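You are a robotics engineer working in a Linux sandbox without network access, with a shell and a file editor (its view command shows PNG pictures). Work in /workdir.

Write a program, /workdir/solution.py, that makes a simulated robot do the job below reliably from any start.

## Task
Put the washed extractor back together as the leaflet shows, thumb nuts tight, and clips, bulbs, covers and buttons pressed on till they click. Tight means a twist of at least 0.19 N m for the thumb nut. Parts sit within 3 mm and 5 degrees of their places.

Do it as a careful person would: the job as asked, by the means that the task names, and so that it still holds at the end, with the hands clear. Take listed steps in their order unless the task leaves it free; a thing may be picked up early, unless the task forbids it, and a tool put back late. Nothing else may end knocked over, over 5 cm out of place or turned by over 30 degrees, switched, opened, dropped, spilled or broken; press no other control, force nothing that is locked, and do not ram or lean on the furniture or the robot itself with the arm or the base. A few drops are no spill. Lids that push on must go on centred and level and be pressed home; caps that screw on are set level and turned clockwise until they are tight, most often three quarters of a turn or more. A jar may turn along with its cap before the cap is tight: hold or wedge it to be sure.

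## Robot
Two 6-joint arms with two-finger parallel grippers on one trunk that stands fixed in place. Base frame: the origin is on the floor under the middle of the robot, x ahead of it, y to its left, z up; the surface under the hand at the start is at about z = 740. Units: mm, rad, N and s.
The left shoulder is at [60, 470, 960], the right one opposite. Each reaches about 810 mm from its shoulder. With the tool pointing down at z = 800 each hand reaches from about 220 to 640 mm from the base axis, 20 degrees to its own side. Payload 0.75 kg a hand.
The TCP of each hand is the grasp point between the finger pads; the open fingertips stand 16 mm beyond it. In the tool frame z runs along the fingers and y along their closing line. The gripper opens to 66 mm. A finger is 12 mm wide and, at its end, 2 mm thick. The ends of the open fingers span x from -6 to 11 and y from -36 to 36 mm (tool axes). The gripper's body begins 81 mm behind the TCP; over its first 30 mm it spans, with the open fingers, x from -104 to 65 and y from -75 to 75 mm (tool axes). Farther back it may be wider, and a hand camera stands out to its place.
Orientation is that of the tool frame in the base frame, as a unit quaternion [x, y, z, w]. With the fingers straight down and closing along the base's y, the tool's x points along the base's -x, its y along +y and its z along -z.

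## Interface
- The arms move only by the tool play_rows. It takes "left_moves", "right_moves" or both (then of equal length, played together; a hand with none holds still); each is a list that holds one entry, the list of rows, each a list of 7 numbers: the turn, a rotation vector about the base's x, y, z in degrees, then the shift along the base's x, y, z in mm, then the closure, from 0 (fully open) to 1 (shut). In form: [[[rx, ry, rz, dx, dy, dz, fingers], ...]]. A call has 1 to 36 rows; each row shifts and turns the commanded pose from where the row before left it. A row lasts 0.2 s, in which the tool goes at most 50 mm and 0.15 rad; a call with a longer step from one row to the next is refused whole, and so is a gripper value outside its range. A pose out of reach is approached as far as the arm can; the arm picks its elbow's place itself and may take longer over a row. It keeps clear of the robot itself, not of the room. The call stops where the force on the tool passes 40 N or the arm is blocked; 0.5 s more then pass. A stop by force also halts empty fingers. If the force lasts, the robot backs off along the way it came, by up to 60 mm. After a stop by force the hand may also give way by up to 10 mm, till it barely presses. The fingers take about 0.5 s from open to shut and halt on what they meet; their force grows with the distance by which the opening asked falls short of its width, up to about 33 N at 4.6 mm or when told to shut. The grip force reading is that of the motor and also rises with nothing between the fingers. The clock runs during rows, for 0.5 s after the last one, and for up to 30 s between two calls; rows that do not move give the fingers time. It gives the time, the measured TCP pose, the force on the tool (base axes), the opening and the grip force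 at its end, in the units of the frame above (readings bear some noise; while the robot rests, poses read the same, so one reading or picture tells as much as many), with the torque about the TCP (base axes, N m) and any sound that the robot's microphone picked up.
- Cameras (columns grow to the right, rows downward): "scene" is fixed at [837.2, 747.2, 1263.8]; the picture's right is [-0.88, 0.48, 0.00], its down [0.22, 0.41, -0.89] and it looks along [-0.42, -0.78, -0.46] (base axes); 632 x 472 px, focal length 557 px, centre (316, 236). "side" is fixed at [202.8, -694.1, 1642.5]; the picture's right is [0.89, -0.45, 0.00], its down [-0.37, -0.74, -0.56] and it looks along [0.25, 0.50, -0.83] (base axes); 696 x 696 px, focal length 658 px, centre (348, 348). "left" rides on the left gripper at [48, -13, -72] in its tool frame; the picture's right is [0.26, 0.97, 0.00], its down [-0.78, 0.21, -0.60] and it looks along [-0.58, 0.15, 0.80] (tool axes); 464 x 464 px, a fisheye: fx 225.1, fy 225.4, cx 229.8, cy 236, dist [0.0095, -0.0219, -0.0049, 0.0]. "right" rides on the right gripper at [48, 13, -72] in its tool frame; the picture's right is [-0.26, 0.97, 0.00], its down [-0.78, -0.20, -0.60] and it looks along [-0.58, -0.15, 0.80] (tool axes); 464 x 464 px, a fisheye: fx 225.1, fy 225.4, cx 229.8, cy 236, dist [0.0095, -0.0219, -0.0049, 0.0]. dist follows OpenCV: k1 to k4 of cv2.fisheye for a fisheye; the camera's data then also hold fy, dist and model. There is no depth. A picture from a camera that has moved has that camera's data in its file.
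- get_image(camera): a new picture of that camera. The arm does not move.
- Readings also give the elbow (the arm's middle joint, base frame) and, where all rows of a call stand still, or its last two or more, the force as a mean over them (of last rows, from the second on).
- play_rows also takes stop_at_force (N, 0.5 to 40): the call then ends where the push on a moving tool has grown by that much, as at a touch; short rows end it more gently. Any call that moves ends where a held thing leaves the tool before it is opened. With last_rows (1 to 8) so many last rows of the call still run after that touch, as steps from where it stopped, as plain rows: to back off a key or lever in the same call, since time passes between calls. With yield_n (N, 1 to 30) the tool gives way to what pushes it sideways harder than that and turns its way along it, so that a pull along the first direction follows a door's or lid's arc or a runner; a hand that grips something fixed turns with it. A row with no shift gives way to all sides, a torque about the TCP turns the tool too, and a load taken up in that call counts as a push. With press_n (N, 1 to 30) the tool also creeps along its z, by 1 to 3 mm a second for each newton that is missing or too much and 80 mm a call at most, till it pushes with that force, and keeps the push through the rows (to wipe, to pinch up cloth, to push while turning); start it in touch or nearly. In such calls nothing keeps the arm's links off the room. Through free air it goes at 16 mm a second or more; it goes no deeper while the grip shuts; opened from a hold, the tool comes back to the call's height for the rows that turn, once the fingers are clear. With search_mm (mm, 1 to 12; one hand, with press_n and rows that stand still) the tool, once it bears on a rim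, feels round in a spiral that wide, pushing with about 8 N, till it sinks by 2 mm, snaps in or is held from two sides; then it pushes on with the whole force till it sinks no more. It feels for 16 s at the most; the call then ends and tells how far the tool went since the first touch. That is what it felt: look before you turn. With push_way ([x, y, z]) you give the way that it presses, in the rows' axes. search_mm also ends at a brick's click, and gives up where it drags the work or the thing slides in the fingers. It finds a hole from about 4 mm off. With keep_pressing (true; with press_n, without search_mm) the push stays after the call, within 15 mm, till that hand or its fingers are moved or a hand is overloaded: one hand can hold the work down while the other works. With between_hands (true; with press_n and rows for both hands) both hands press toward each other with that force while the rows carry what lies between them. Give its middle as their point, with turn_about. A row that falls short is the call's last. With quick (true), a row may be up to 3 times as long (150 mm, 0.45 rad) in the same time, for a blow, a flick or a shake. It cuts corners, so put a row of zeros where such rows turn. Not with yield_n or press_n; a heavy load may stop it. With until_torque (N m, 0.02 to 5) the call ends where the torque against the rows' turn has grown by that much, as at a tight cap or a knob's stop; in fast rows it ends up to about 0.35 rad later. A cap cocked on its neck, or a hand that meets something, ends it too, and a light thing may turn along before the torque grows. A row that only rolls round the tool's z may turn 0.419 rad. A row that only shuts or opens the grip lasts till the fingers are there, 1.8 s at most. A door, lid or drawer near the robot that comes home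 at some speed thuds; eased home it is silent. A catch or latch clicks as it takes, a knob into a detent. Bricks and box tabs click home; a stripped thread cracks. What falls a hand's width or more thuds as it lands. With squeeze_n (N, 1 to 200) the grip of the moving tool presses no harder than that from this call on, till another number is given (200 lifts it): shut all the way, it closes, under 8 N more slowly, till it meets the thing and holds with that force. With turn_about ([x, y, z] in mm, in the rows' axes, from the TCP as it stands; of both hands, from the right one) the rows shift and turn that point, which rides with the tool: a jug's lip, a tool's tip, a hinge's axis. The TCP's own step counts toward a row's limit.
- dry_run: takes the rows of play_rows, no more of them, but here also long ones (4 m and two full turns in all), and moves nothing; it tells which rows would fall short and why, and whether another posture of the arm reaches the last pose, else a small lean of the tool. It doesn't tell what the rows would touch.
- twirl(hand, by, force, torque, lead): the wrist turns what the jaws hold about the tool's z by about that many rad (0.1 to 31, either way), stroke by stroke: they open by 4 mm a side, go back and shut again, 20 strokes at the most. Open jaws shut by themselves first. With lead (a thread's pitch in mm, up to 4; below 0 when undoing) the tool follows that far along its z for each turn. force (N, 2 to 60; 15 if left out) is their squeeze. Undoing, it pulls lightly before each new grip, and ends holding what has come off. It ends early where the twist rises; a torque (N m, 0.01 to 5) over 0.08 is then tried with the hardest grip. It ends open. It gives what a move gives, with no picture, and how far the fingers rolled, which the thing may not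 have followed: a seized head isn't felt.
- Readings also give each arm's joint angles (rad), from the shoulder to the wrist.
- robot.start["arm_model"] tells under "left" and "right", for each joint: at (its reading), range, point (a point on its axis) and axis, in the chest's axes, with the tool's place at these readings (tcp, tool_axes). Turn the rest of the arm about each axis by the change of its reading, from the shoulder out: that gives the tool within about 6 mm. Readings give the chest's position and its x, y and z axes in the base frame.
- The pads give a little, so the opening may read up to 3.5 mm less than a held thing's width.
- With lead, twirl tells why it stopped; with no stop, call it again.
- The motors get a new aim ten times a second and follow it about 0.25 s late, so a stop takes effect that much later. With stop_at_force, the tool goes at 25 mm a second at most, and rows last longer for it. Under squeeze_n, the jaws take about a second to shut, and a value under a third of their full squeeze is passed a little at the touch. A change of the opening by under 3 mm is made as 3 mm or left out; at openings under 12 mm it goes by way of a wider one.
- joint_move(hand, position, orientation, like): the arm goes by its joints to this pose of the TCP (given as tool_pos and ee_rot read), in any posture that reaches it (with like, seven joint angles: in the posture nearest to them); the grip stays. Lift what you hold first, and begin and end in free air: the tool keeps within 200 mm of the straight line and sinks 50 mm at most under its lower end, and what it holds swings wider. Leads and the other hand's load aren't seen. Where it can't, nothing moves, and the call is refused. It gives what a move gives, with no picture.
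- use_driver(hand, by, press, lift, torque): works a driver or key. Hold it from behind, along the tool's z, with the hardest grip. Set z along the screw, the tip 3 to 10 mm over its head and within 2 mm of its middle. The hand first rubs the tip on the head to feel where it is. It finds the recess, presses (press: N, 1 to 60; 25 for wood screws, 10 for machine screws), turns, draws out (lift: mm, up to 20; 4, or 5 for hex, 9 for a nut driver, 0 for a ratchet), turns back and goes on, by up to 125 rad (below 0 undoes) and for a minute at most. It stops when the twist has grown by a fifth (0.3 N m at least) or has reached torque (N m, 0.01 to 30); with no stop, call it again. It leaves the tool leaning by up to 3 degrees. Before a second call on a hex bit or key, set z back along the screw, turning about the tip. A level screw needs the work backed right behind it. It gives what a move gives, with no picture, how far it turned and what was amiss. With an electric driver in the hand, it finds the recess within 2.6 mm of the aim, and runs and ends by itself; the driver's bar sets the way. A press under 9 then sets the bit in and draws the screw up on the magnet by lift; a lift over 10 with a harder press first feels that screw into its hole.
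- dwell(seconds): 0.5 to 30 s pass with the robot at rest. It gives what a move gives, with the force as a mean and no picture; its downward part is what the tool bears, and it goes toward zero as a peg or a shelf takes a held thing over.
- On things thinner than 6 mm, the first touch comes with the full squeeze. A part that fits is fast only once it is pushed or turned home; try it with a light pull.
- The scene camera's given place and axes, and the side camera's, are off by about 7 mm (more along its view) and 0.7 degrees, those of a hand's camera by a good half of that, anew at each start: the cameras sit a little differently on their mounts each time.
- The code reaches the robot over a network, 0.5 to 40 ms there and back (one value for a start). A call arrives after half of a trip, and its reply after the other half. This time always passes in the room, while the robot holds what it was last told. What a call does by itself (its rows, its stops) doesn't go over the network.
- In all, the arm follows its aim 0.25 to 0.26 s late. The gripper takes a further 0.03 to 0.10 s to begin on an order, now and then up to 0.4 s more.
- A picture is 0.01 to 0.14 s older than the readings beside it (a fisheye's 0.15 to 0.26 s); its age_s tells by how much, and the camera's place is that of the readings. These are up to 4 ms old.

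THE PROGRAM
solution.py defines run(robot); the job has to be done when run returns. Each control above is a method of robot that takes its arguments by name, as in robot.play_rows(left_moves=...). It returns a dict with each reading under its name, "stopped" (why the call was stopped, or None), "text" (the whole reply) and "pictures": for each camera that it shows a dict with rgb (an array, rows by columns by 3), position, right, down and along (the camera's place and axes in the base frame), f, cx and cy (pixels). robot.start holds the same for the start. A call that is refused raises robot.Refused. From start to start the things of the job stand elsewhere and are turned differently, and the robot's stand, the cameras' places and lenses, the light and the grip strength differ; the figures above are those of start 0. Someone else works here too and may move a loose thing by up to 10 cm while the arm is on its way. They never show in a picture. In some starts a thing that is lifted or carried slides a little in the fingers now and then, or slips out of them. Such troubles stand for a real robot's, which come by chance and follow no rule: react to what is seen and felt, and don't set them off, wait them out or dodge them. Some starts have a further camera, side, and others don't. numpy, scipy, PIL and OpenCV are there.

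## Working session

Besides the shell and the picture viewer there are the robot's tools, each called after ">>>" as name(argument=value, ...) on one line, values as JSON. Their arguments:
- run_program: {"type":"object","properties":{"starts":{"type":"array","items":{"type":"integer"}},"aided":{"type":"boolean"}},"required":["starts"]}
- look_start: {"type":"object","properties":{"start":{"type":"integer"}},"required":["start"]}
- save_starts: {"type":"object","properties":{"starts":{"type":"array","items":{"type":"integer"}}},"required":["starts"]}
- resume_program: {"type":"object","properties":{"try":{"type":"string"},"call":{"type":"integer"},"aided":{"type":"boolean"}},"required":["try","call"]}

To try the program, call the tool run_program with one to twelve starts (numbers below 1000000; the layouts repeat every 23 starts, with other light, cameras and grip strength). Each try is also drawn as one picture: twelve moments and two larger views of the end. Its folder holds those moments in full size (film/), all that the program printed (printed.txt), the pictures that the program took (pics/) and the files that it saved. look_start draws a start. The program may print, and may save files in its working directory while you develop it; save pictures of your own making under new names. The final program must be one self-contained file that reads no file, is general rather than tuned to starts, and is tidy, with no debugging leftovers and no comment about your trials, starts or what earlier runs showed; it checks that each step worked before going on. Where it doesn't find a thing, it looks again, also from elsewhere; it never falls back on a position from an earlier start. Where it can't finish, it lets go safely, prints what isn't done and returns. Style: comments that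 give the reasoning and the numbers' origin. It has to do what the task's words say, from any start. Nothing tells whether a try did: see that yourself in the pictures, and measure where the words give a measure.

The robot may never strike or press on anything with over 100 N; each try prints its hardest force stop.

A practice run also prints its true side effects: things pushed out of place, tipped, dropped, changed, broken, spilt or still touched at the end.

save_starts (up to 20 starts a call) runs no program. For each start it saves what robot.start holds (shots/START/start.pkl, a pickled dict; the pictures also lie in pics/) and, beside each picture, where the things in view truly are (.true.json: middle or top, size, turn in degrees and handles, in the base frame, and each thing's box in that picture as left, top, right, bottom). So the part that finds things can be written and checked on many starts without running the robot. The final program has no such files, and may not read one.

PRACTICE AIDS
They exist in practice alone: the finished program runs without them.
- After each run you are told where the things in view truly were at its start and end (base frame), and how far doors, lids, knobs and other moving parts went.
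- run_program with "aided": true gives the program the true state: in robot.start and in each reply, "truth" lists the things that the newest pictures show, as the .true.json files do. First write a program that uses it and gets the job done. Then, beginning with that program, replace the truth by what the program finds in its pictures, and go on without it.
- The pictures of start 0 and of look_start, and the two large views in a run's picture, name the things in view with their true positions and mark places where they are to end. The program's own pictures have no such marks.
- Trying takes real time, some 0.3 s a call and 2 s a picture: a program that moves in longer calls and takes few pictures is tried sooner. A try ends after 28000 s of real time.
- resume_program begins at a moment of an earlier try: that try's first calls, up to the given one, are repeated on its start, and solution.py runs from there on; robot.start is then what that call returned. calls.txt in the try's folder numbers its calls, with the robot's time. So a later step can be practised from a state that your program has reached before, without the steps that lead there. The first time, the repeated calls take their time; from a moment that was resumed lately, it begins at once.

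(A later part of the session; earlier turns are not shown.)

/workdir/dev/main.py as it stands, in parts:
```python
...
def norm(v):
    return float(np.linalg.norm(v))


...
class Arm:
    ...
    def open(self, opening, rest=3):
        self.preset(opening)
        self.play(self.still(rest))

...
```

>>> run_program(starts=[184,185,186,192,193,194,196,200,201,203,204,206], aided=true)

```text
start 184: the program ran to its end; ended at 2369 s after 1689 calls; force stops 0; side effects: none; picture: runs/029_start184/film.png
truly, at the start (base frame, mm): countertop extractor middle [480.0, -145.0, 773.0], turned -91.0 degrees; fan impeller middle [352.0, 250.0, 758.0], turned -90.0 degrees; fan guard middle [387.0, -522.0, 754.0], turned -90.0 degrees; charcoal filter middle [570.0, 250.0, 755.0], turned -90.0 degrees; grease filter middle [570.0, 135.0, 755.0], turned -90.0 degrees; charcoal filter middle [570.0, -410.0, 755.0], turned -90.0 degrees; grease filter middle [570.0, -525.0, 755.0], turned -90.0 degrees; grease cup middle [462.0, 260.0, 760.0], turned -90.0 degrees; thumb nut middle [470.0, 160.0, 751.0], turned -90.0 degrees; thumb nut middle [470.0, -435.0, 751.0], turned -90.0 degrees; thumb nut middle [390.0, -427.0, 751.0], turned -140.0 degrees; filter clip middle [378.0, 376.0, 749.0], turned 174.0 degrees; plug-in bulb middle [516.0, 370.0, 748.0], turned 169.0 degrees; lamp cover middle [349.0, 96.0, 761.0], turned 105.0 degrees; filter clip middle [268.0, -407.0, 749.0], turned 112.0 degrees; plug-in bulb middle [286.0, -337.0, 748.0], turned -28.0 degrees
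truly, at the end (base frame, mm): countertop extractor middle [482.0, -145.0, 773.0], turned -91.0 degrees; fan impeller middle [514.0, -146.0, 770.0], turned -151.0 degrees; fan guard middle [515.0, -146.0, 802.0], turned -91.0 degrees; charcoal filter middle [517.0, -24.0, 771.0], turned -91.0 degrees; grease filter middle [515.0, -27.0, 796.0], turned -91.0 degrees; charcoal filter middle [514.0, -265.0, 771.0], turned -91.0 degrees; grease filter middle [514.0, -264.0, 796.0], turned -91.0 degrees; grease cup middle [400.0, -204.0, 790.0], turned -91.0 degrees; thumb nut middle [579.0, -147.0, 803.0], turned -178.0 degrees; thumb nut middle [514.0, -146.0, 781.0], turned -102.0 degrees; thumb nut middle [449.0, -145.0, 803.0], turned 175.0 degrees; filter clip middle [451.0, -25.0, 802.0], turned -127.0 degrees; plug-in bulb middle [401.0, 4.0, 807.0], turned -152.0 degrees; lamp cover middle [401.0, 4.0, 810.0], turned 117.0 degrees; filter clip middle [447.0, -265.0, 802.0], turned 126.0 degrees; plug-in bulb middle [397.0, -292.0, 807.0], turned 45.0 degrees
END []

start 185: the program ran to its end; ended at 2262 s after 1632 calls; force stops 0; side effects: none; picture: runs/029_start185/film.png
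truly, at the start (base frame, mm): countertop extractor middle [459.0, 13.0, 773.0], turned -92.0 degrees; fan impeller middle [352.0, 400.0, 758.0], turned -90.0 degrees; fan guard middle [427.0, -401.0, 754.0], turned -92.0 degrees; charcoal filter middle [570.0, 400.0, 755.0], turned -90.0 degrees; grease filter middle [570.0, 285.0, 755.0], turned -90.0 degrees; charcoal filter middle [613.0, -295.0, 755.0], turned -92.0 degrees; grease filter middle [610.0, -410.0, 755.0], turned -92.0 degrees; grease cup middle [462.0, 410.0, 760.0], turned -90.0 degrees; thumb nut middle [470.0, 310.0, 751.0], turned -90.0 degrees; thumb nut middle [519.0, -295.0, 751.0], turned 46.0 degrees; thumb nut middle [298.0, -274.0, 747.0], turned -90.0 degrees; filter clip middle [470.0, 252.0, 753.0], turned -90.0 degrees; plug-in bulb middle [630.0, 176.0, 748.0], turned -142.0 degrees; lamp cover middle [401.0, 529.0, 757.0], turned 113.0 degrees; filter clip middle [297.0, -79.0, 749.0], turned -24.0 degrees; plug-in bulb middle [300.0, 115.0, 748.0], turned -45.0 degrees
truly, at the end (base frame, mm): countertop extractor middle [459.0, 16.0, 773.0], turned -91.0 degrees; fan impeller middle [492.0, 16.0, 770.0], turned 163.0 degrees; fan guard middle [492.0, 16.0, 802.0], turned 89.0 degrees; charcoal filter middle [495.0, 136.0, 771.0], turned -92.0 degrees; grease filter middle [494.0, 135.0, 796.0], turned -91.0 degrees; charcoal filter middle [488.0, -106.0, 771.0], turned -91.0 degrees; grease filter middle [488.0, -106.0, 796.0], turned -91.0 degrees; grease cup middle [376.0, -44.0, 790.0], turned -91.0 degrees; thumb nut middle [491.0, 16.0, 781.0], turned -147.0 degrees; thumb nut middle [426.0, 17.0, 803.0], turned 64.0 degrees; thumb nut middle [556.0, 14.0, 803.0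], turned 0.0 degrees; filter clip middle [429.0, 137.0, 802.0], turned -106.0 degrees; plug-in bulb middle [379.0, 166.0, 807.0], turned -32.0 degrees; lamp cover middle [379.0, 166.0, 810.0], turned 53.0 degrees; filter clip middle [424.0, -103.0, 802.0], turned 6.0 degrees; plug-in bulb middle [373.0, -130.0, 807.0], turned 11.0 degrees
END []

start 186: the program ran to its end; ended at 2628 s after 1899 calls; force stops 0; side effects: none; picture: runs/029_start186/film.png
truly, at the start (base frame, mm): countertop extractor middle [518.0, -52.0, 773.0], turned -91.0 degrees; fan impeller middle [402.0, 350.0, 758.0], turned -90.0 degrees; fan guard middle [437.0, -422.0, 754.0], turned -90.0 degrees; charcoal filter middle [620.0, 350.0, 755.0], turned -90.0 degrees; grease filter middle [620.0, 235.0, 755.0], turned -90.0 degrees; charcoal filter middle [620.0, -310.0, 755.0], turned -90.0 degrees; grease filter middle [620.0, -425.0, 755.0], turned -90.0 degrees; grease cup middle [553.0, 444.0, 756.0], turned 39.0 degrees; thumb nut middle [474.0, 247.0, 751.0], turned 27.0 degrees; thumb nut middle [478.0, -321.0, 751.0], turned 103.0 degrees; thumb nut middle [320.0, -165.0, 747.0], turned 65.0 degrees; filter clip middle [349.0, 60.0, 749.0], turned 111.0 degrees; plug-in bulb middle [494.0, 193.0, 752.0], turned -155.0 degrees; lamp cover middle [387.0, 202.0, 761.0], turned -90.0 degrees; filter clip middle [503.0, -571.0, 749.0], turned 155.0 degrees; plug-in bulb middle [321.0, -22.0, 748.0], turned 12.0 degrees
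truly, at the end (base frame, mm): countertop extractor middle [518.0, -53.0, 773.0], turned -91.0 degrees; fan impeller middle [551.0, -53.0, 770.0], turned -121.0 degrees; fan guard middle [551.0, -52.0, 802.0], turned 89.0 degrees; charcoal filter middle [554.0, 65.0, 771.0], turned -91.0 degrees; grease filter middle [551.0, 68.0, 796.0], turned -91.0 degrees; charcoal filter middle [548.0, -173.0, 771.0], turned -91.0 degrees; grease filter middle [550.0, -172.0, 796.0], turned -91.0 degrees; grease cup middle [436.0, -111.0, 790.0], turned 89.0 degrees; thumb nut middle [615.0, -54.0, 804.0], turned -121.0 degrees; thumb nut middle [550.0, -53.0, 781.0], turned 66.0 degrees; thumb nut middle [485.0, -52.0, 803.0], turned 38.0 degrees; filter clip middle [488.0, 68.0, 802.0], turned 124.0 degrees; plug-in bulb middle [438.0, 97.0, 807.0], turned -109.0 degrees; lamp cover middle [438.0, 97.0, 810.0], turned -89.0 degrees; filter clip middle [483.0, -172.0, 802.0], turned -163.0 degrees; plug-in bulb middle [433.0, -199.0, 807.0], turned 42.0 degrees
END []

start 192: the program ran to its end; ended at 2582 s after 1723 calls; force stops 0; side effects: none; picture: runs/029_start192/film.png
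truly, at the start (base frame, mm): countertop extractor middle [455.0, -64.0, 773.0], turned 6.0 degrees; fan impeller middle [440.0, 350.0, 758.0], turned -14.0 degrees; fan guard middle [387.0, -422.0, 754.0], turned -90.0 degrees; charcoal filter middle [570.0, 350.0, 755.0], turned -90.0 degrees; grease filter middle [570.0, 235.0, 755.0], turned -90.0 degrees; charcoal filter middle [570.0, -310.0, 755.0], turned -90.0 degrees; grease filter middle [570.0, -425.0, 755.0], turned -90.0 degrees; grease cup middle [519.0, 465.0, 756.0], turned -159.0 degrees; thumb nut middle [480.0, 232.0, 751.0], turned -16.0 degrees; thumb nut middle [470.0, -335.0, 751.0], turned -90.0 degrees; thumb nut middle [314.0, -340.0, 751.0], turned -90.0 degrees; filter clip middle [344.0, 123.0, 749.0], turned -162.0 degrees; plug-in bulb middle [307.0, 471.0, 748.0], turned -142.0 degrees; lamp cover middle [424.0, 114.0, 757.0], turned -79.0 degrees; filter clip middle [580.0, -530.0, 749.0], turned -73.0 degrees; plug-in bulb middle [262.0, -244.0, 748.0], turned 89.0 degrees
truly, at the end (base frame, mm): countertop extractor middle [449.0, -68.0, 773.0], turned 5.0 degrees; fan impeller middle [447.0, -36.0, 770.0], turned -10.0 degrees; fan guard middle [447.0, -36.0, 802.0], turned 5.0 degrees; charcoal filter middle [326.0, -47.0, 771.0], turned -175.0 degrees; grease filter middle [564.0, -26.0, 796.0], turned -175.0 degrees; charcoal filter middle [565.0, -28.0, 771.0], turned 4.0 degrees; grease filter middle [326.0, -47.0, 796.0], turned 5.0 degrees; grease cup middle [515.0, -144.0, 790.0], turned 5.0 degrees; thumb nut middle [441.0, 28.0, 803.0], turned -69.0 degrees; thumb nut middle [446.0, -36.0, 781.0], turned -95.0 degrees; thumb nut middle [452.0, -101.0, 803.0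], turned -37.0 degrees; filter clip middle [571.0, -92.0, 802.0], turned 173.0 degrees; plug-in bulb middle [603.0, -139.0, 807.0], turned -17.0 degrees; lamp cover middle [308.0, -163.0, 810.0], turned 163.0 degrees; filter clip middle [332.0, -111.0, 802.0], turned -19.0 degrees; plug-in bulb middle [308.0, -163.0, 807.0], turned -56.0 degrees
END []

start 193: the program ran to its end; ended at 2343 s after 1686 calls; force stops 0; side effects: none; picture: runs/029_start193/film.png
truly, at the start (base frame, mm): countertop extractor middle [533.0, -148.0, 773.0], turned -89.0 degrees; fan impeller middle [402.0, 250.0, 758.0], turned -90.0 degrees; fan guard middle [437.0, -522.0, 754.0], turned -90.0 degrees; charcoal filter middle [620.0, 250.0, 755.0], turned -90.0 degrees; grease filter middle [620.0, 135.0, 755.0], turned -90.0 degrees; charcoal filter middle [620.0, -410.0, 755.0], turned -90.0 degrees; grease filter middle [620.0, -525.0, 755.0], turned -90.0 degrees; grease cup middle [605.0, 392.0, 756.0], turned -103.0 degrees; thumb nut middle [503.0, 197.0, 751.0], turned 168.0 degrees; thumb nut middle [469.0, -427.0, 751.0], turned -81.0 degrees; thumb nut middle [585.0, -630.0, 747.0], turned 178.0 degrees; filter clip middle [329.0, 36.0, 749.0], turned 121.0 degrees; plug-in bulb middle [340.0, 347.0, 748.0], turned -109.0 degrees; lamp cover middle [368.0, -75.0, 757.0], turned -67.0 degrees; filter clip middle [318.0, -447.0, 749.0], turned -154.0 degrees; plug-in bulb middle [317.0, -526.0, 748.0], turned -42.0 degrees
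truly, at the end (base frame, mm): countertop extractor middle [523.0, -152.0, 773.0], turned -88.0 degrees; fan impeller middle [555.0, -152.0, 770.0], turned -147.0 degrees; fan guard middle [554.0, -151.0, 802.0], turned -88.0 degrees; charcoal filter middle [549.0, -30.0, 771.0], turned -88.0 degrees; grease filter middle [549.0, -33.0, 796.0], turned -88.0 degrees; charcoal filter middle [557.0, -270.0, 771.0], turned -88.0 degrees; grease filter middle [557.0, -270.0, 796.0], turned -88.0 degrees; grease cup middle [440.0, -215.0, 790.0], turned 92.0 degrees; thumb nut middle [619.0, -149.0, 803.0], turned 127.0 degrees; thumb nut middle [490.0, -154.0, 803.0], turned -91.0 degrees; thumb nut middle [554.0, -151.0, 781.0], turned -164.0 degrees; filter clip middle [486.0, -34.0, 802.0], turned 107.0 degrees; plug-in bulb middle [435.0, -7.0, 807.0], turned -27.0 degrees; lamp cover middle [435.0, -7.0, 810.0], turned -19.0 degrees; filter clip middle [493.0, -273.0, 802.0], turned -123.0 degrees; plug-in bulb middle [444.0, -303.0, 807.0], turned 9.0 degrees
END []

start 194: the program ran to its end; ended at 2452 s after 1739 calls; force stops 0; side effects: none; picture: runs/029_start194/film.png
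truly, at the start (base frame, mm): countertop extractor middle [519.0, -36.0, 773.0], turned -90.0 degrees; fan impeller middle [402.0, 350.0, 758.0], turned -90.0 degrees; fan guard middle [438.0, -450.0, 754.0], turned -89.0 degrees; charcoal filter middle [620.0, 350.0, 755.0], turned -90.0 degrees; grease filter middle [620.0, 235.0, 755.0], turned -90.0 degrees; charcoal filter middle [618.0, -334.0, 755.0], turned -89.0 degrees; grease filter middle [621.0, -449.0, 755.0], turned -89.0 degrees; grease cup middle [512.0, 360.0, 760.0], turned -90.0 degrees; thumb nut middle [520.0, 260.0, 751.0], turned -90.0 degrees; thumb nut middle [456.0, -355.0, 751.0], turned 100.0 degrees; thumb nut middle [405.0, -324.0, 751.0], turned -32.0 degrees; filter clip middle [520.0, 202.0, 753.0], turned -90.0 degrees; plug-in bulb middle [426.0, 229.0, 752.0], turned -70.0 degrees; lamp cover middle [548.0, 496.0, 757.0], turned -73.0 degrees; filter clip middle [518.0, -308.0, 753.0], turned -89.0 degrees; plug-in bulb middle [362.0, -326.0, 752.0], turned 125.0 degrees
truly, at the end (base frame, mm): countertop extractor middle [517.0, -47.0, 773.0], turned -93.0 degrees; fan impeller middle [549.0, -49.0, 770.0], turned -158.0 degrees; fan guard middle [548.0, -48.0, 802.0], turned 86.0 degrees; charcoal filter middle [554.0, 70.0, 771.0], turned -93.0 degrees; grease filter middle [554.0, 70.0, 796.0], turned -93.0 degrees; charcoal filter middle [541.0, -168.0, 771.0], turned -93.0 degrees; grease filter middle [541.0, -167.0, 796.0], turned -93.0 degrees; grease cup middle [429.0, -102.0, 790.0], turned -93.0 degrees; thumb nut middle [484.0, -45.0, 803.0], turned -103.0 degrees; thumb nut middle [549.0, -49.0, 781.0], turned 14.0 degrees; thumb nut middle [614.0, -53.0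, 803.0], turned -103.0 degrees; filter clip middle [491.0, 75.0, 802.0], turned -93.0 degrees; plug-in bulb middle [442.0, 105.0, 807.0], turned -105.0 degrees; lamp cover middle [442.0, 105.0, 810.0], turned -121.0 degrees; filter clip middle [477.0, -165.0, 802.0], turned -62.0 degrees; plug-in bulb middle [426.0, -190.0, 807.0], turned 87.0 degrees
END []

start 196: the program ran to its end; ended at 2608 s after 1929 calls; force stops 0; side effects: none; picture: runs/029_start196/film.png
truly, at the start (base frame, mm): countertop extractor middle [516.0, 6.0, 773.0], turned -93.0 degrees; fan impeller middle [398.0, 395.0, 758.0], turned -89.0 degrees; fan guard middle [437.0, -372.0, 754.0], turned -90.0 degrees; charcoal filter middle [616.0, 398.0, 755.0], turned -89.0 degrees; grease filter middle [617.0, 283.0, 755.0], turned -89.0 degrees; charcoal filter middle [620.0, -260.0, 755.0], turned -90.0 degrees; grease filter middle [591.0, -368.0, 755.0], turned -73.0 degrees; grease cup middle [508.0, 406.0, 760.0], turned -89.0 degrees; thumb nut middle [509.0, 330.0, 751.0], turned -37.0 degrees; thumb nut middle [520.0, -285.0, 751.0], turned -90.0 degrees; thumb nut middle [346.0, -167.0, 747.0], turned 63.0 degrees; filter clip middle [518.0, 248.0, 753.0], turned -89.0 degrees; plug-in bulb middle [639.0, 504.0, 748.0], turned 4.0 degrees; lamp cover middle [460.0, 506.0, 757.0], turned 103.0 degrees; filter clip middle [765.0, -390.0, 749.0], turned -25.0 degrees; plug-in bulb middle [325.0, -400.0, 748.0], turned 43.0 degrees
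truly, at the end (base frame, mm): countertop extractor middle [512.0, -7.0, 773.0], turned -98.0 degrees; fan impeller middle [544.0, -11.0, 770.0], turned 24.0 degrees; fan guard middle [544.0, -11.0, 802.0], turned 82.0 degrees; charcoal filter middle [558.0, 108.0, 771.0], turned 82.0 degrees; grease filter middle [558.0, 108.0, 796.0], turned 82.0 degrees; charcoal filter middle [527.0, -129.0, 771.0], turned -98.0 degrees; grease filter middle [527.0, -128.0, 796.0], turned -98.0 degrees; grease cup middle [420.0, -55.0, 790.0], turned -98.0 degrees; thumb nut middle [544.0, -11.0, 781.0], turned -52.0 degrees; thumb nut middle [479.0, -2.0, 803.0], turned -138.0 degrees; thumb nut middle [608.0, -19.0, 803.0], turned 60.0 degrees; filter clip middle [495.0, 117.0, 802.0], turned -96.0 degrees; plug-in bulb middle [449.0, 151.0, 807.0], turned -41.0 degrees; lamp cover middle [449.0, 151.0, 810.0], turned 52.0 degrees; filter clip middle [464.0, -121.0, 802.0], turned -47.0 degrees; plug-in bulb middle [411.0, -143.0, 807.0], turned 40.0 degrees
END []

start 200: the program ran to its end; ended at 2499 s after 1870 calls; force stops 0; side effects: none; picture: runs/029_start200/film.png
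truly, at the start (base frame, mm): countertop extractor middle [512.0, 10.0, 773.0], turned -90.0 degrees; fan impeller middle [402.0, 400.0, 758.0], turned -90.0 degrees; fan guard middle [437.0, -372.0, 754.0], turned -90.0 degrees; charcoal filter middle [535.0, 411.0, 755.0], turned -93.0 degrees; grease filter middle [620.0, 285.0, 755.0], turned -90.0 degrees; charcoal filter middle [642.0, -263.0, 755.0], turned -2.0 degrees; grease filter middle [620.0, -375.0, 755.0], turned -90.0 degrees; grease cup middle [498.0, 542.0, 756.0], turned -48.0 degrees; thumb nut middle [520.0, 310.0, 751.0], turned -90.0 degrees; thumb nut middle [531.0, -264.0, 751.0], turned -147.0 degrees; thumb nut middle [415.0, -277.0, 751.0], turned -96.0 degrees; filter clip middle [428.0, 519.0, 749.0], turned -60.0 degrees; plug-in bulb middle [312.0, 275.0, 748.0], turned 169.0 degrees; lamp cover middle [387.0, 252.0, 761.0], turned -90.0 degrees; filter clip middle [333.0, -148.0, 749.0], turned -8.0 degrees; plug-in bulb middle [391.0, -476.0, 748.0], turned -88.0 degrees
truly, at the end (base frame, mm): countertop extractor middle [506.0, -3.0, 773.0], turned -95.0 degrees; fan impeller middle [537.0, -7.0, 770.0], turned -32.0 degrees; fan guard middle [538.0, -6.0, 802.0], turned 84.0 degrees; charcoal filter middle [547.0, 113.0, 771.0], turned -95.0 degrees; grease filter middle [547.0, 112.0, 796.0], turned -95.0 degrees; charcoal filter middle [525.0, -125.0, 771.0], turned -95.0 degrees; grease filter middle [525.0, -124.0, 796.0], turned -95.0 degrees; grease cup middle [416.0, -55.0, 790.0], turned -95.0 degrees; thumb nut middle [538.0, -6.0, 781.0], turned 91.0 degrees; thumb nut middle [473.0, 0.0, 803.0], turned -179.0 degrees; thumb nut middle [602.0, -13.0, 803.0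], turned 121.0 degrees; filter clip middle [484.0, 119.0, 802.0], turned -125.0 degrees; plug-in bulb middle [437.0, 152.0, 807.0], turned -85.0 degrees; lamp cover middle [437.0, 152.0, 810.0], turned -80.0 degrees; filter clip middle [462.0, -120.0, 802.0], turned 0.0 degrees; plug-in bulb middle [409.0, -143.0, 807.0], turned 55.0 degrees
END []

start 201: the program ran to its end; ended at 2224 s after 1541 calls; force stops 0; side effects: none; picture: runs/029_start201/film.png
truly, at the start (base frame, mm): countertop extractor middle [535.0, -148.0, 773.0], turned -87.0 degrees; fan impeller middle [435.0, 244.0, 758.0], turned -10.0 degrees; fan guard middle [437.0, -522.0, 754.0], turned -90.0 degrees; charcoal filter middle [620.0, 250.0, 755.0], turned -90.0 degrees; grease filter middle [620.0, 135.0, 755.0], turned -90.0 degrees; charcoal filter middle [620.0, -410.0, 755.0], turned -90.0 degrees; grease filter middle [620.0, -525.0, 755.0], turned -90.0 degrees; grease cup middle [654.0, 367.0, 756.0], turned 28.0 degrees; thumb nut middle [473.0, 158.0, 751.0], turned 8.0 degrees; thumb nut middle [489.0, -430.0, 751.0], turned 50.0 degrees; thumb nut middle [326.0, -515.0, 747.0], turned 15.0 degrees; filter clip middle [322.0, -88.0, 749.0], turned -50.0 degrees; plug-in bulb middle [391.0, 151.0, 752.0], turned -120.0 degrees; lamp cover middle [412.0, 101.0, 761.0], turned -15.0 degrees; filter clip middle [520.0, -382.0, 753.0], turned -90.0 degrees; plug-in bulb middle [715.0, -365.0, 748.0], turned -49.0 degrees
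truly, at the end (base frame, mm): countertop extractor middle [528.0, -148.0, 773.0], turned -89.0 degrees; fan impeller middle [560.0, -148.0, 770.0], turned -73.0 degrees; fan guard middle [560.0, -147.0, 802.0], turned -89.0 degrees; charcoal filter middle [556.0, -26.0, 771.0], turned -89.0 degrees; grease filter middle [556.0, -29.0, 796.0], turned -89.0 degrees; charcoal filter middle [560.0, -266.0, 771.0], turned -89.0 degrees; grease filter middle [560.0, -266.0, 796.0], turned -89.0 degrees; grease cup middle [444.0, -210.0, 790.0], turned -89.0 degrees; thumb nut middle [625.0, -147.0, 803.0], turned -137.0 degrees; thumb nut middle [560.0, -148.0, 781.0], turned 57.0 degrees; thumb nut middle [495.0, -149.0, 803.0], turned -23.0 degrees; filter clip middle [493.0, -29.0, 802.0], turned -3.0 degrees; plug-in bulb middle [442.0, -2.0, 807.0], turned -55.0 degrees; lamp cover middle [442.0, -2.0, 810.0], turned 46.0 degrees; filter clip middle [497.0, -269.0, 802.0], turned -73.0 degrees; plug-in bulb middle [448.0, -298.0, 807.0], turned 50.0 degrees
END []

start 203: the program ran to its end; ended at 2141 s after 1478 calls; force stops 0; side effects: none; picture: runs/029_start203/film.png
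truly, at the start (base frame, mm): countertop extractor middle [469.0, -150.0, 773.0], turned -92.0 degrees; fan impeller middle [349.0, 232.0, 758.0], turned -88.0 degrees; fan guard middle [387.0, -522.0, 754.0], turned -90.0 degrees; charcoal filter middle [567.0, 238.0, 755.0], turned -88.0 degrees; grease filter middle [570.0, 123.0, 755.0], turned -88.0 degrees; charcoal filter middle [570.0, -410.0, 755.0], turned -90.0 degrees; grease filter middle [570.0, -525.0, 755.0], turned -90.0 degrees; grease cup middle [385.0, 136.0, 760.0], turned 176.0 degrees; thumb nut middle [469.0, 146.0, 751.0], turned -88.0 degrees; thumb nut middle [481.0, -421.0, 751.0], turned -168.0 degrees; thumb nut middle [272.0, -432.0, 747.0], turned -138.0 degrees; filter clip middle [372.0, 76.0, 753.0], turned -126.0 degrees; plug-in bulb middle [289.0, -239.0, 748.0], turned -3.0 degrees; lamp cover middle [301.0, -84.0, 757.0], turned 9.0 degrees; filter clip middle [307.0, -377.0, 753.0], turned 163.0 degrees; plug-in bulb middle [440.0, -640.0, 748.0], turned -47.0 degrees
truly, at the end (base frame, mm): countertop extractor middle [464.0, -153.0, 773.0], turned -92.0 degrees; fan impeller middle [496.0, -154.0, 770.0], turned -121.0 degrees; fan guard middle [497.0, -154.0, 802.0], turned -92.0 degrees; charcoal filter middle [498.0, -33.0, 771.0], turned -92.0 degrees; grease filter middle [498.0, -35.0, 796.0], turned -92.0 degrees; charcoal filter middle [490.0, -273.0, 771.0], turned -92.0 degrees; grease filter middle [490.0, -272.0, 796.0], turned -92.0 degrees; grease cup middle [377.0, -210.0, 790.0], turned -92.0 degrees; thumb nut middle [561.0, -156.0, 803.0], turned -174.0 degrees; thumb nut middle [496.0, -154.0, 781.0], turned -147.0 degrees; thumb nut middle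 [431.0, -152.0, 803.0], turned -168.0 degrees; filter clip middle [435.0, -32.0, 802.0], turned -115.0 degrees; plug-in bulb middle [376.0, -298.0, 807.0], turned -6.0 degrees; lamp cover middle [386.0, -2.0, 810.0], turned 37.0 degrees; filter clip middle [427.0, -272.0, 802.0], turned 176.0 degrees; plug-in bulb middle [386.0, -2.0, 807.0], turned 68.0 degrees
END []

start 204: the program ran to its end; ended at 2462 s after 1805 calls; force stops 0; side effects: none; picture: runs/029_start204/film.png
truly, at the start (base frame, mm): countertop extractor middle [544.0, -50.0, 773.0], turned -91.0 degrees; fan impeller middle [507.0, 463.0, 754.0], turned 8.0 degrees; fan guard middle [437.0, -422.0, 754.0], turned -90.0 degrees; charcoal filter middle [620.0, 350.0, 755.0], turned -90.0 degrees; grease filter middle [620.0, 235.0, 755.0], turned -90.0 degrees; charcoal filter middle [620.0, -310.0, 755.0], turned -90.0 degrees; grease filter middle [620.0, -425.0, 755.0], turned -90.0 degrees; grease cup middle [639.0, 459.0, 756.0], turned 21.0 degrees; thumb nut middle [514.0, 320.0, 751.0], turned 135.0 degrees; thumb nut middle [520.0, -335.0, 751.0], turned -90.0 degrees; thumb nut middle [314.0, -285.0, 747.0], turned -132.0 degrees; filter clip middle [357.0, 330.0, 753.0], turned -51.0 degrees; plug-in bulb middle [320.0, 278.0, 748.0], turned 40.0 degrees; lamp cover middle [361.0, 92.0, 757.0], turned 133.0 degrees; filter clip middle [438.0, -334.0, 753.0], turned -100.0 degrees; plug-in bulb middle [344.0, -186.0, 748.0], turned 166.0 degrees
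truly, at the end (base frame, mm): countertop extractor middle [535.0, -56.0, 773.0], turned -92.0 degrees; fan impeller middle [566.0, -57.0, 770.0], turned -97.0 degrees; fan guard middle [567.0, -57.0, 802.0], turned 88.0 degrees; charcoal filter middle [570.0, 63.0, 771.0], turned -92.0 degrees; grease filter middle [570.0, 61.0, 796.0], turned -92.0 degrees; charcoal filter middle [561.0, -176.0, 771.0], turned 88.0 degrees; grease filter middle [561.0, -176.0, 796.0], turned -92.0 degrees; grease cup middle [448.0, -113.0, 790.0], turned -92.0 degrees; thumb nut middle [632.0, -60.0, 803.0], turned -14.0 degrees; thumb nut middle [567.0, -57.0, 781.0], turned -131.0 degrees; thumb nut middle [502.0, -55.0, 803.0], turned 48.0 degrees; filter clip middle [506.0, 65.0, 802.0], turned -99.0 degrees; plug-in bulb middle [457.0, 95.0, 807.0], turned -47.0 degrees; lamp cover middle [457.0, 95.0, 810.0], turned 132.0 degrees; filter clip middle [498.0, -175.0, 802.0], turned -71.0 degrees; plug-in bulb middle [447.0, -201.0, 807.0], turned 10.0 degrees
END []

start 206: the program ran to its end; ended at 2450 s after 1710 calls; force stops 0; side effects: none; picture: runs/029_start206/film.png
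truly, at the start (base frame, mm): countertop extractor middle [545.0, -141.0, 773.0], turned -88.0 degrees; fan impeller middle [446.0, 257.0, 758.0], turned -96.0 degrees; fan guard middle [493.0, -551.0, 754.0], turned -89.0 degrees; charcoal filter middle [670.0, 250.0, 755.0], turned -90.0 degrees; grease filter middle [670.0, 135.0, 755.0], turned -90.0 degrees; charcoal filter middle [673.0, -435.0, 755.0], turned -89.0 degrees; grease filter middle [676.0, -550.0, 755.0], turned -89.0 degrees; grease cup middle [566.0, 281.0, 760.0], turned -22.0 degrees; thumb nut middle [564.0, 130.0, 751.0], turned -136.0 degrees; thumb nut middle [537.0, -442.0, 751.0], turned -23.0 degrees; thumb nut middle [380.0, -475.0, 747.0], turned 127.0 degrees; filter clip middle [660.0, 356.0, 749.0], turned -130.0 degrees; plug-in bulb middle [533.0, 341.0, 748.0], turned -55.0 degrees; lamp cover middle [424.0, 101.0, 761.0], turned -122.0 degrees; filter clip middle [582.0, -402.0, 753.0], turned 0.0 degrees; plug-in bulb middle [704.0, -176.0, 748.0], turned 43.0 degrees
truly, at the end (base frame, mm): countertop extractor middle [536.0, -147.0, 773.0], turned -91.0 degrees; fan impeller middle [567.0, -148.0, 770.0], turned 10.0 degrees; fan guard middle [568.0, -147.0, 802.0], turned -91.0 degrees; charcoal filter middle [568.0, -27.0, 771.0], turned -91.0 degrees; grease filter middle [568.0, -29.0, 796.0], turned -91.0 degrees; charcoal filter middle [564.0, -266.0, 771.0], turned -91.0 degrees; grease filter middle [564.0, -266.0, 796.0], turned -91.0 degrees; grease cup middle [450.0, -205.0, 790.0], turned -91.0 degrees; thumb nut middle [633.0, -149.0, 803.0], turned 167.0 degrees; thumb nut middle [568.0, -148.0, 781.0], turned -2.0 degrees; thumb nut middle [503.0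, -146.0, 803.0], turned 90.0 degrees; filter clip middle [505.0, -26.0, 802.0], turned -176.0 degrees; plug-in bulb middle [455.0, 3.0, 807.0], turned 15.0 degrees; lamp cover middle [455.0, 3.0, 810.0], turned -137.0 degrees; filter clip middle [501.0, -266.0, 802.0], turned 88.0 degrees; plug-in bulb middle [450.0, -293.0, 807.0], turned 51.0 degrees
END []
```

```bash
cd /workdir; grep -H "SHOVE\|heard: .*pop\|SETBACK\| OUT \| AGAIN\|FAILED\|thud" runs/029_*/notes.txt | sed 's/runs.029_start//; s/.notes.txt//; s/ t[0-9]* / /' | cut -c1-110; python3 - <<'EOF'
import re,glob,numpy as np
R=[];F=[]
for f in glob.glob('/workdir/runs/029_*/notes.txt'):
    for l in open(f):
        if ' rose ' in l: R.append([float(x) for x in l.split('[')[1].split(']')[0].split()])
        if ' eased ' in l: F.append([float(x) for x in l.split('[')[1].split(']')[0].split()])
R=np.array(R);F=np.array(F); print(len(R),'z',np.percentile(R[:,2],[0,1,5,50,95,100]),'side',np.percentile(np.hypot(R[:,0],R[:,1]),[50,90,99,100]).round(1),'F',np.percentile(np.linalg.norm(F,axis=1),[50,90,99,100]).round(1))
EOF
grep -H TIGHT runs/029_*/notes.txt | sed 's/runs.029_start//; s/.notes.txt//; s/ t[0-9]* / /; s/TIGHT//' | paste - - - | cut -c1-200
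```

```text
184:1152 - SETBACK  why=the grease filter doesn't go in
184:1224 - SETBACK  why=the grease filter doesn't go in
185:1474 SHOVE [-6.3 -9.8  9. ]
186:774 - SETBACK  why=the thumb nut slipped out
186:807 - SETBACK  why=the thumb nut has moved
186:831 - SETBACK  why=the thumb nut isn't where it was
186:843 - SETBACK  why=the thumb nut has moved
186:883 - SETBACK  why=the thumb nut isn't where it was
186:901 - SETBACK  why=the thumb nut has moved
192:1262 r AGAIN  tilt=14.93
192:1308 r AGAIN  tilt=-0.13
192:1327 r AGAIN  tilt=-0.13
192:1361 r OUT  to=[510.0 -310.0 744.0] tilts=[0.0 0.0]
192:1379 - SETBACK  why=the lamp cover doesn't click in this seat
192:1407 SHOVE [  6.9 -10.1   7.4]
192:1408    > heard: pop
192:1411 r AGAIN  tilt=14.93
193:1432 SHOVE [  6.1 -12.7  13.3]
194:497 - SETBACK  why=the guard slipped out
196:1378 - SETBACK  why=the charcoal filter doesn't go in
196:1651 - SETBACK  why=the bulb has moved
196:1726 SHOVE [  8.6 -11.4  14. ]
200:927 - SETBACK  why=the thumb nut slipped out
200:1713 - SETBACK  why=the grease cup has moved
201:397 - SETBACK  why=the guard isn't where it was
201:1241 - SETBACK  why=the bulb has moved
204:521 - SETBACK  why=the guard doesn't go in
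378 z [-18.7   -16.392 -13.315  -4.55    2.      7.   ] side [ 2.7  5.5  8.4 10.2] F [ 2.7  4.4 12.  13.8]
184:391 r   turned=7.47 firm=3 misses=0 z=-18.50	184:653 r   turned=7.22 firm=3 misses=0 z=3.37	184:947 r   turned=6.29 firm=3 misses=0 z=3.67
185:476 l   turned=7.50 firm=1 misses=0 z=-18.38	185:677 l   turned=6.35 firm=3 misses=0 z=3.80	185:1104 l   turned=7.60 firm=2 misses=0 z=3.89
186:472 r   turned=6.25 firm=3 misses=0 z=-18.50	186:740 r   turned=6.35 firm=3 misses=0 z=3.39	186:1377 r   turned=7.50 firm=0 misses=0 z=3.00
192:352 r   turned=7.10 firm=3 misses=0 z=-18.45	192:576 r   turned=6.85 firm=3 misses=0 z=3.19	192:871 l   turned=7.60 firm=0 misses=0 z=3.07
193:464 r   turned=6.67 firm=3 misses=0 z=-18.50	193:697 r   turned=6.47 firm=3 misses=0 z=3.53	193:1047 r   turned=6.35 firm=3 misses=0 z=3.00
194:486 r   turned=6.47 firm=3 misses=0 z=-18.50	194:822 r   turned=6.38 firm=3 misses=0 z=3.15	194:1185 r   turned=6.42 firm=3 misses=0 z=3.71
196:473 l   turned=6.35 firm=3 misses=0 z=-18.16	196:789 l   turned=6.37 firm=3 misses=0 z=3.70	196:1261 r   turned=7.60 firm=2 misses=0 z=3.75
200:475 l   turned=6.47 firm=3 misses=0 z=-18.21	200:808 l   turned=6.42 firm=3 misses=0 z=3.46	200:1286 r   turned=7.50 firm=1 misses=0 z=3.96
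201:391 r   turned=6.29 firm=3 misses=0 z=-18.24	201:632 r   turned=6.60 firm=3 misses=0 z=3.47	201:944 r   turned=6.60 firm=3 misses=0 z=3.00
203:354 r   turned=6.35 firm=3 misses=0 z=-18.45	203:545 r   turned=6.47 firm=3 misses=0 z=3.22	203:822 r   turned=6.54 firm=3 misses=0 z=3.61
204:494 r   turned=6.47 firm=3 misses=0 z=-18.42	204:836 r   turned=6.67 firm=3 misses=0 z=3.27	204:1281 r   turned=6.38 firm=3 misses=0 z=4.06
206:455 r   turned=6.38 firm=3 misses=0 z=-18.43	206:671 r   turned=6.47 firm=3 misses=0 z=3.46	206:1055 r   turned=7.60 firm=1 misses=0 z=3.45
```

```bash
cd /workdir && grep -c "doesn't go in" runs/02[48]_*/notes.txt | grep -v ":0" | tr '\n' ' '; echo; awk '$1>=900 && $1<=1378' runs/029_start186/notes.txt | grep -v " body \|free" | sed 's/ t[0-9]* / /' | grep -v "inspect" | cut -c1-190 | awk 'NR<=22 || NR>=38'
```

```text
runs/024_start139/notes.txt:1 runs/024_start146/notes.txt:1 runs/028_start169/notes.txt:1 runs/028_start182/notes.txt:1 
901 r find thumb nut merit=0.69 moved=[0.3 -0.3 19.0 -155.9 89.3 -0.0]
901 - SETBACK  why=the thumb nut has moved
901 r MOVE thumb nut at=[376.0 -118.4 751.4] tilts=[-42.0 48.0] cost=371.15 to=[490.0 -310.0 744.0]
904 r find thumb nut merit=0.42 moved=[-1.0 -1.1 0.2 0.3 -0.5 -0.0]
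907 r find thumb nut merit=0.48 moved=[0.2 -0.3 -0.1 -0.0 0.0 0.0]
910 r grip  off=[-0.9 0.1 1.0 0.0 0.3 -0.3] missed=1.57 width=23.20 want=24.80
914 r sight thumb nut held=0.46 slid=[1.2 -0.3 0.1 -0.0 -0.3 0.0] w=23.20
917 r rest  off=[1.9 -0.5 0.8 0.4 -0.9 -0.3] lean=[0.0 0.2 -0.0]
918 r eased  F=[-1.8 -0.8 0.7]
920 r rose  off=[0.9 0.7 -3.6]
920 r MOVE thumb nut at=[490.7 -310.1 744.0] tilts=[-35.0 -35.0] cost=155.74 to=seat
923 r find thumb nut merit=0.95 moved=[1.0 -1.1 -0.4 -0.0 -0.0 0.0]
926 r find thumb nut merit=0.91 moved=[0.1 0.1 -0.6 -0.0 -0.0 0.0]
930 r grip  off=[0.1 1.1 0.0 0.5 -0.4 0.3] missed=0.90 width=23.80 want=24.60
935 r sight thumb nut held=0.79 slid=[-0.0 0.0 0.5 0.2 0.7 0.5] w=23.60
938 r sight thumb nut held=0.83 slid=[-0.1 0.0 0.4 0.2 0.6 0.3] w=23.60
944 r offered  at=[-0.6 0.2 19.7] bias=[0.0 0.0 0.0]
945 r lower  at=[-1.2 1.8 18.3]
946 r lower  at=[-0.0 0.7 13.7]
947 r lower  at=[-0.0 0.4 11.3]
948    > the right: [-2.0, -3.6, -10.2] | stopped in row 5 (right hand): it sank and bears again, or is held from two sides
949 r searched  at=[2.1 0.1 1.4]
1046 r stroke  by=60.00 z=7.50 before=[-0.5 -0.7 2.3] after=[-0.4 0.3 11.8] twist=None F=[-3.5 -2.0 -0.6] w=13.70
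1047 r MISS  twist=0.00 before=[-0.5 -0.7 2.3]
1056 r stroke  by=60.00 z=7.33 before=[0.5 0.1 -2.8] after=[0.6 -1.0 7.6] twist=0.15 F=[-7.2 -8.8 1.6] w=23.40
1065 r stroke  by=60.00 z=7.17 before=[0.2 1.5 2.0] after=[0.0 1.9 9.2] twist=0.11 F=[-6.1 -6.3 3.7] w=22.90
1074 r stroke  by=60.00 z=7.00 before=[0.8 -0.4 -0.9] after=[-0.4 -0.5 6.4] twist=0.17 F=[-8.2 -7.7 4.0] w=23.10
1082 r stroke  by=60.00 z=6.83 before=[-0.0 0.6 0.2] after=[0.7 1.2 7.6] twist=0.14 F=[-8.0 -8.1 4.5] w=22.80
1088 r stroke  by=60.00 z=6.67 before=[-0.1 0.5 0.2] after=[0.2 0.2 6.7] twist=0.12 F=[-10.4 -10.5 4.0] w=23.20
1097 r stroke  by=60.00 z=6.50 before=[-0.5 0.2 -0.2] after=[-0.2 -0.3 5.7] twist=0.14 F=[-9.6 -9.2 3.3] w=23.10
1106 r stroke  by=60.00 z=6.33 before=[0.7 0.3 -0.7] after=[-0.5 -1.0 5.6] twist=0.13 F=[-9.6 -8.3 3.6] w=23.10
1115 r stroke  by=60.00 z=5.32 before=[0.4 -1.5 -1.1] after=[0.6 -0.8 4.7] twist=0.13 F=[-8.0 -8.3 2.0] w=23.60
1124 r stroke  by=60.00 z=4.53 before=[-0.7 0.2 1.3] after=[-0.2 1.0 6.1] twist=0.15 F=[-10.2 -10.4 6.3] w=23.20
1131 r stroke  by=60.00 z=4.03 before=[-0.5 0.2 0.6] after=[0.1 1.1 5.1] twist=0.07 F=[-7.2 -7.8 2.8] w=23.20
1137 r stroke  by=60.00 z=3.86 before=[-0.1 -0.5 -0.2] after=[0.2 0.2 4.2] twist=0.17 F=[-8.5 -8.3 1.4] w=23.20
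1147 r stroke  by=60.00 z=3.69 before=[-0.0 0.7 -2.3] after=[0.0 0.3 3.4] twist=0.15 F=[-2.7 -3.8 0.3] w=23.20
1153 r stroke  by=60.00 z=3.53 before=[-0.0 -0.0 0.1] after=[0.6 -0.2 4.2] twist=0.09 F=[-6.5 -6.8 1.4] w=23.20
1161 r stroke  by=60.00 z=3.36 before=[-0.1 0.3 -1.3] after=[0.6 0.3 2.9] twist=0.03 F=[-3.2 -4.6 0.9] w=23.20
1167 r stroke  by=60.00 z=3.19 before=[-0.3 0.0 -0.3] after=[-0.3 -0.1 3.5] twist=0.10 F=[-7.2 -7.1 2.9] w=23.40
1176 r stroke  by=60.00 z=3.03 before=[0.1 -0.5 -2.2] after=[0.4 -0.8 3.7] twist=0.12 F=[-5.7 -7.6 1.6] w=23.40
1185 r stroke  by=60.00 z=3.00 before=[-0.4 0.4 1.1] after=[0.7 0.6 4.1] twist=0.11 F=[-5.7 -7.3 2.7] w=23.40
1191 r stroke  by=60.00 z=3.00 before=[-0.5 -0.1 -0.0] after=[0.2 1.2 3.6] twist=0.10 F=[-7.6 -8.4 2.5] w=23.40
1200 r stroke  by=60.00 z=3.00 before=[0.4 -1.3 -1.3] after=[0.6 0.8 2.5] twist=0.09 F=[-7.5 -8.2 3.5] w=23.60
1209 r stroke  by=60.00 z=3.00 before=[0.7 -0.4 -2.2] after=[0.5 -1.1 0.6] twist=0.10 F=[-7.0 -8.1 1.6] w=23.60
1217 r stroke  by=60.00 z=3.00 before=[-0.2 -0.2 0.2] after=[-0.5 0.1 3.4] twist=0.13 F=[-8.1 -8.4 1.1] w=23.60
1223 r stroke  by=60.00 z=3.00 before=[0.1 0.5 0.8] after=[-0.3 -0.4 4.0] twist=0.13 F=[-7.2 -8.7 2.5] w=23.60
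1232 r stroke  by=60.00 z=3.00 before=[-0.2 -1.1 -0.6] after=[-0.2 -1.0 2.3] twist=0.11 F=[-4.9 -5.7 2.1] w=23.40
1240 r stroke  by=60.00 z=3.00 before=[-0.4 0.4 0.7] after=[-1.1 -0.1 3.5] twist=0.14 F=[-5.5 -5.9 2.9] w=23.60
1250 r stroke  by=45.00 z=3.00 before=[-0.2 -0.1 -0.2] after=[-0.7 -0.2 3.6] twist=0.12 F=[-6.3 -7.9 2.2] w=23.80
1257 r stroke  by=45.00 z=3.00 before=[0.4 0.5 0.3] after=[0.0 0.2 3.7] twist=0.10 F=[-3.3 -3.6 2.1] w=23.20
1264 r stroke  by=45.00 z=3.00 before=[-0.1 0.2 -1.3] after=[-0.0 0.1 2.2] twist=0.09 F=[-6.7 -6.5 3.1] w=23.80
1273 r stroke  by=45.00 z=3.00 before=[-0.8 0.3 -0.0] after=[-0.4 0.4 3.5] twist=0.10 F=[-5.2 -6.5 1.6] w=23.20
1282 r stroke  by=45.00 z=3.00 before=[-0.2 -0.5 -0.9] after=[-0.6 -0.2 3.5] twist=0.13 F=[-3.0 -4.3 0.4] w=23.80
1289 r stroke  by=45.00 z=3.00 before=[-0.3 0.1 0.7] after=[-0.4 0.3 4.2] twist=0.09 F=[-6.6 -7.8 2.3] w=23.20
1297 r stroke  by=45.00 z=3.00 before=[-0.1 0.5 -0.6] after=[-1.1 -0.8 2.8] twist=0.12 F=[-7.7 -7.4 3.4] w=23.80
1306 r stroke  by=45.00 z=3.00 before=[-0.1 -0.0 -2.0] after=[0.1 -1.1 2.3] twist=0.11 F=[-2.7 -3.9 -0.2] w=23.20
1313 r stroke  by=45.00 z=3.00 before=[-0.5 -0.5 0.1] after=[-0.4 0.6 4.2] twist=0.12 F=[-6.0 -6.6 2.7] w=23.80
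1322 r stroke  by=45.00 z=3.00 before=[0.4 -0.3 -0.9] after=[-0.5 -1.4 2.3] twist=0.14 F=[-5.9 -6.4 2.6] w=23.20
1329 r stroke  by=45.00 z=3.00 before=[0.6 -0.4 -0.5] after=[-0.1 -0.1 3.2] twist=0.10 F=[-6.6 -7.7 1.9] w=23.80
1337 r stroke  by=45.00 z=3.00 before=[-0.4 0.2 1.0] after=[-0.9 0.8 4.8] twist=0.09 F=[-7.2 -6.9 3.9] w=23.20
1343 r stroke  by=45.00 z=3.00 before=[0.1 -0.6 -0.3] after=[-0.1 0.2 3.1] twist=0.12 F=[-7.3 -7.2 2.4] w=23.80
1353 r stroke  by=45.00 z=3.00 before=[-0.1 -1.3 -2.7] after=[-0.0 -1.0 1.2] twist=0.14 F=[-6.1 -6.9 0.8] w=23.20
1361 r stroke  by=45.00 z=3.00 before=[0.1 -0.1 -1.0] after=[-0.3 -0.7 1.8] twist=0.10 F=[-8.1 -7.8 3.1] w=23.80
1371 r stroke  by=45.00 z=3.00 before=[0.9 -1.7 -1.6] after=[-0.2 -2.3 1.8] twist=0.15 F=[-7.9 -7.2 2.6] w=23.20
1375 r eased  F=[1.6 0.7 0.4]
1377 r rose  off=[-2.8 -0.8 -9.0]
1377 r TIGHT  turned=7.50 firm=0 misses=0 z=3.00
1377 == checkpoint charcoal filter
1377 r MOVE charcoal filter at=[624.5 -308.8 743.9] tilts=[8.0 8.0] cost=63.16 to=seat
```

```bash
cd /workdir && awk '$1>=900 && $1<=1378' runs/029_start186/notes.txt | grep "inspect" | sed 's/ t[0-9]* / /; s/inspect thumb nut//; s/sup=.*true=//' | cut -c1-100 | paste - - | cut -c1-200
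```

```text
956 r  at=[1.0 -0.6 -7.0] want=9.00 [615,-55,804] y48 t180	960 r  at=[0.1 -0.1 -1.0] want=9.00 [615,-55,804] y48 t180
974 r  at=[0.2 0.3 1.8] want=8.83 [615,-55,804] y7 t180	987 r  at=[-0.3 -0.5 -0.5] want=8.67 [615,-54,804] y-68 t180
995 r  at=[-0.1 -0.6 1.8] want=8.50 [615,-54,804] y-121 t180	1002 r  at=[-0.3 -0.7 0.4] want=8.33 [615,-54,804] y179 t180
1010 r  at=[0.6 0.3 0.4] want=8.17 [615,-55,804] y116 t180	1018 r  at=[-0.4 -0.5 0.2] want=8.00 [615,-54,804] y59 t180
1029 r  at=[-0.1 -0.4 0.8] want=7.83 [615,-54,804] y1 t180	1035 r  at=[-0.3 -0.1 0.7] want=7.67 [615,-54,804] y-62 t180
1042 r  at=[-0.2 -0.1 -0.1] want=7.50 [615,-54,804] y-123 t180	1050 r  at=[-0.0 -0.6 -2.1] want=7.50 [615,-54,804] y-133 t180
1060 r  at=[-0.1 -0.7 1.5] want=7.33 [615,-54,804] y168 t180	1069 r  at=[0.2 0.1 0.7] want=7.17 [616,-54,804] y113 t180
1078 r  at=[-0.3 -0.1 -1.8] want=7.00 [615,-54,804] y54 t180	1086 r  at=[-0.1 -0.4 -0.1] want=6.83 [615,-54,804] y0 t180
1092 r  at=[-0.4 0.0 0.0] want=6.67 [616,-54,804] y-64 t180	1101 r  at=[-0.3 0.1 -0.0] want=6.50 [616,-54,804] y-126 t180
1110 r  at=[-0.8 0.3 -2.8] want=6.33 [616,-54,804] y176 t180	1119 r  at=[-0.2 -0.8 -2.1] want=5.32 [615,-54,804] y119 t180
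1128 r  at=[-0.1 0.2 -1.1] want=4.53 [616,-54,804] y54 t180	1135 r  at=[0.3 0.1 -1.2] want=4.03 [616,-54,804] y-5 t180
1141 r  at=[-0.2 -0.2 -1.0] want=3.86 [615,-54,804] y-64 t180	1151 r  at=[0.3 -0.7 -1.0] want=3.69 [615,-55,804] y-126 t180
1157 r  at=[-0.1 -0.5 -1.1] want=3.53 [615,-54,804] y175 t180	1165 r  at=[-0.1 -0.3 -0.9] want=3.36 [615,-54,804] y117 t180
1171 r  at=[-0.3 -0.7 -0.8] want=3.19 [615,-54,804] y55 t180	1180 r  at=[0.3 -0.6 -0.3] want=3.03 [615,-54,804] y-4 t180
1189 r  at=[-0.3 -0.7 -0.3] want=3.00 [615,-54,804] y-62 t180	1195 r  at=[0.0 -0.1 -1.5] want=3.00 [616,-54,804] y-122 t180
1204 r  at=[0.2 0.3 -1.4] want=3.00 [616,-54,804] y179 t180	1213 r  at=[-0.2 -0.6 -0.6] want=3.00 [615,-55,804] y119 t180
1221 r  at=[-0.1 -0.5 -0.5] want=3.00 [615,-54,804] y59 t180	1227 r  at=[-0.6 -1.1 -0.3] want=3.00 [615,-54,804] y-2 t180
1236 r  at=[-0.6 -0.4 -0.6] want=3.00 [615,-55,804] y-62 t180	1244 r  at=[0.1 -1.0 -0.2] want=3.00 [615,-55,804] y-123 t180
1254 r  at=[-0.2 -0.9 -0.1] want=3.00 [615,-55,804] y-167 t180	1261 r  at=[-0.2 -0.4 -0.4] want=3.00 [615,-55,804] y149 t180
1268 r  at=[0.1 -0.5 -0.4] want=3.00 [615,-55,804] y104 t180	1277 r  at=[-0.3 -0.9 -0.6] want=3.00 [615,-55,804] y59 t180
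1286 r  at=[-0.7 -1.0 0.0] want=3.00 [615,-54,804] y14 t180	1293 r  at=[-0.7 -0.4 -0.3] want=3.00 [616,-54,804] y-30 t180
1301 r  at=[-0.7 -1.1 -0.0] want=3.00 [615,-54,804] y-76 t180	1310 r  at=[0.2 -1.0 -0.3] want=3.00 [615,-55,804] y-121 t180
1317 r  at=[-0.3 -1.0 -0.1] want=3.00 [615,-55,804] y-167 t180	1326 r  at=[-0.0 -1.1 -0.1] want=3.00 [615,-54,804] y149 t180
1333 r  at=[0.1 -0.6 -0.2] want=3.00 [615,-55,804] y104 t180	1341 r  at=[-0.3 -1.0 -0.6] want=3.00 [615,-55,804] y60 t180
1347 r  at=[0.4 -0.4 -0.1] want=3.00 [616,-55,804] y15 t180	1357 r  at=[-0.3 -0.9 -0.2] want=3.00 [615,-54,804] y-30 t180
1365 r  at=[-0.0 -0.6 -0.2] want=3.00 [615,-55,804] y-75 t180	
```

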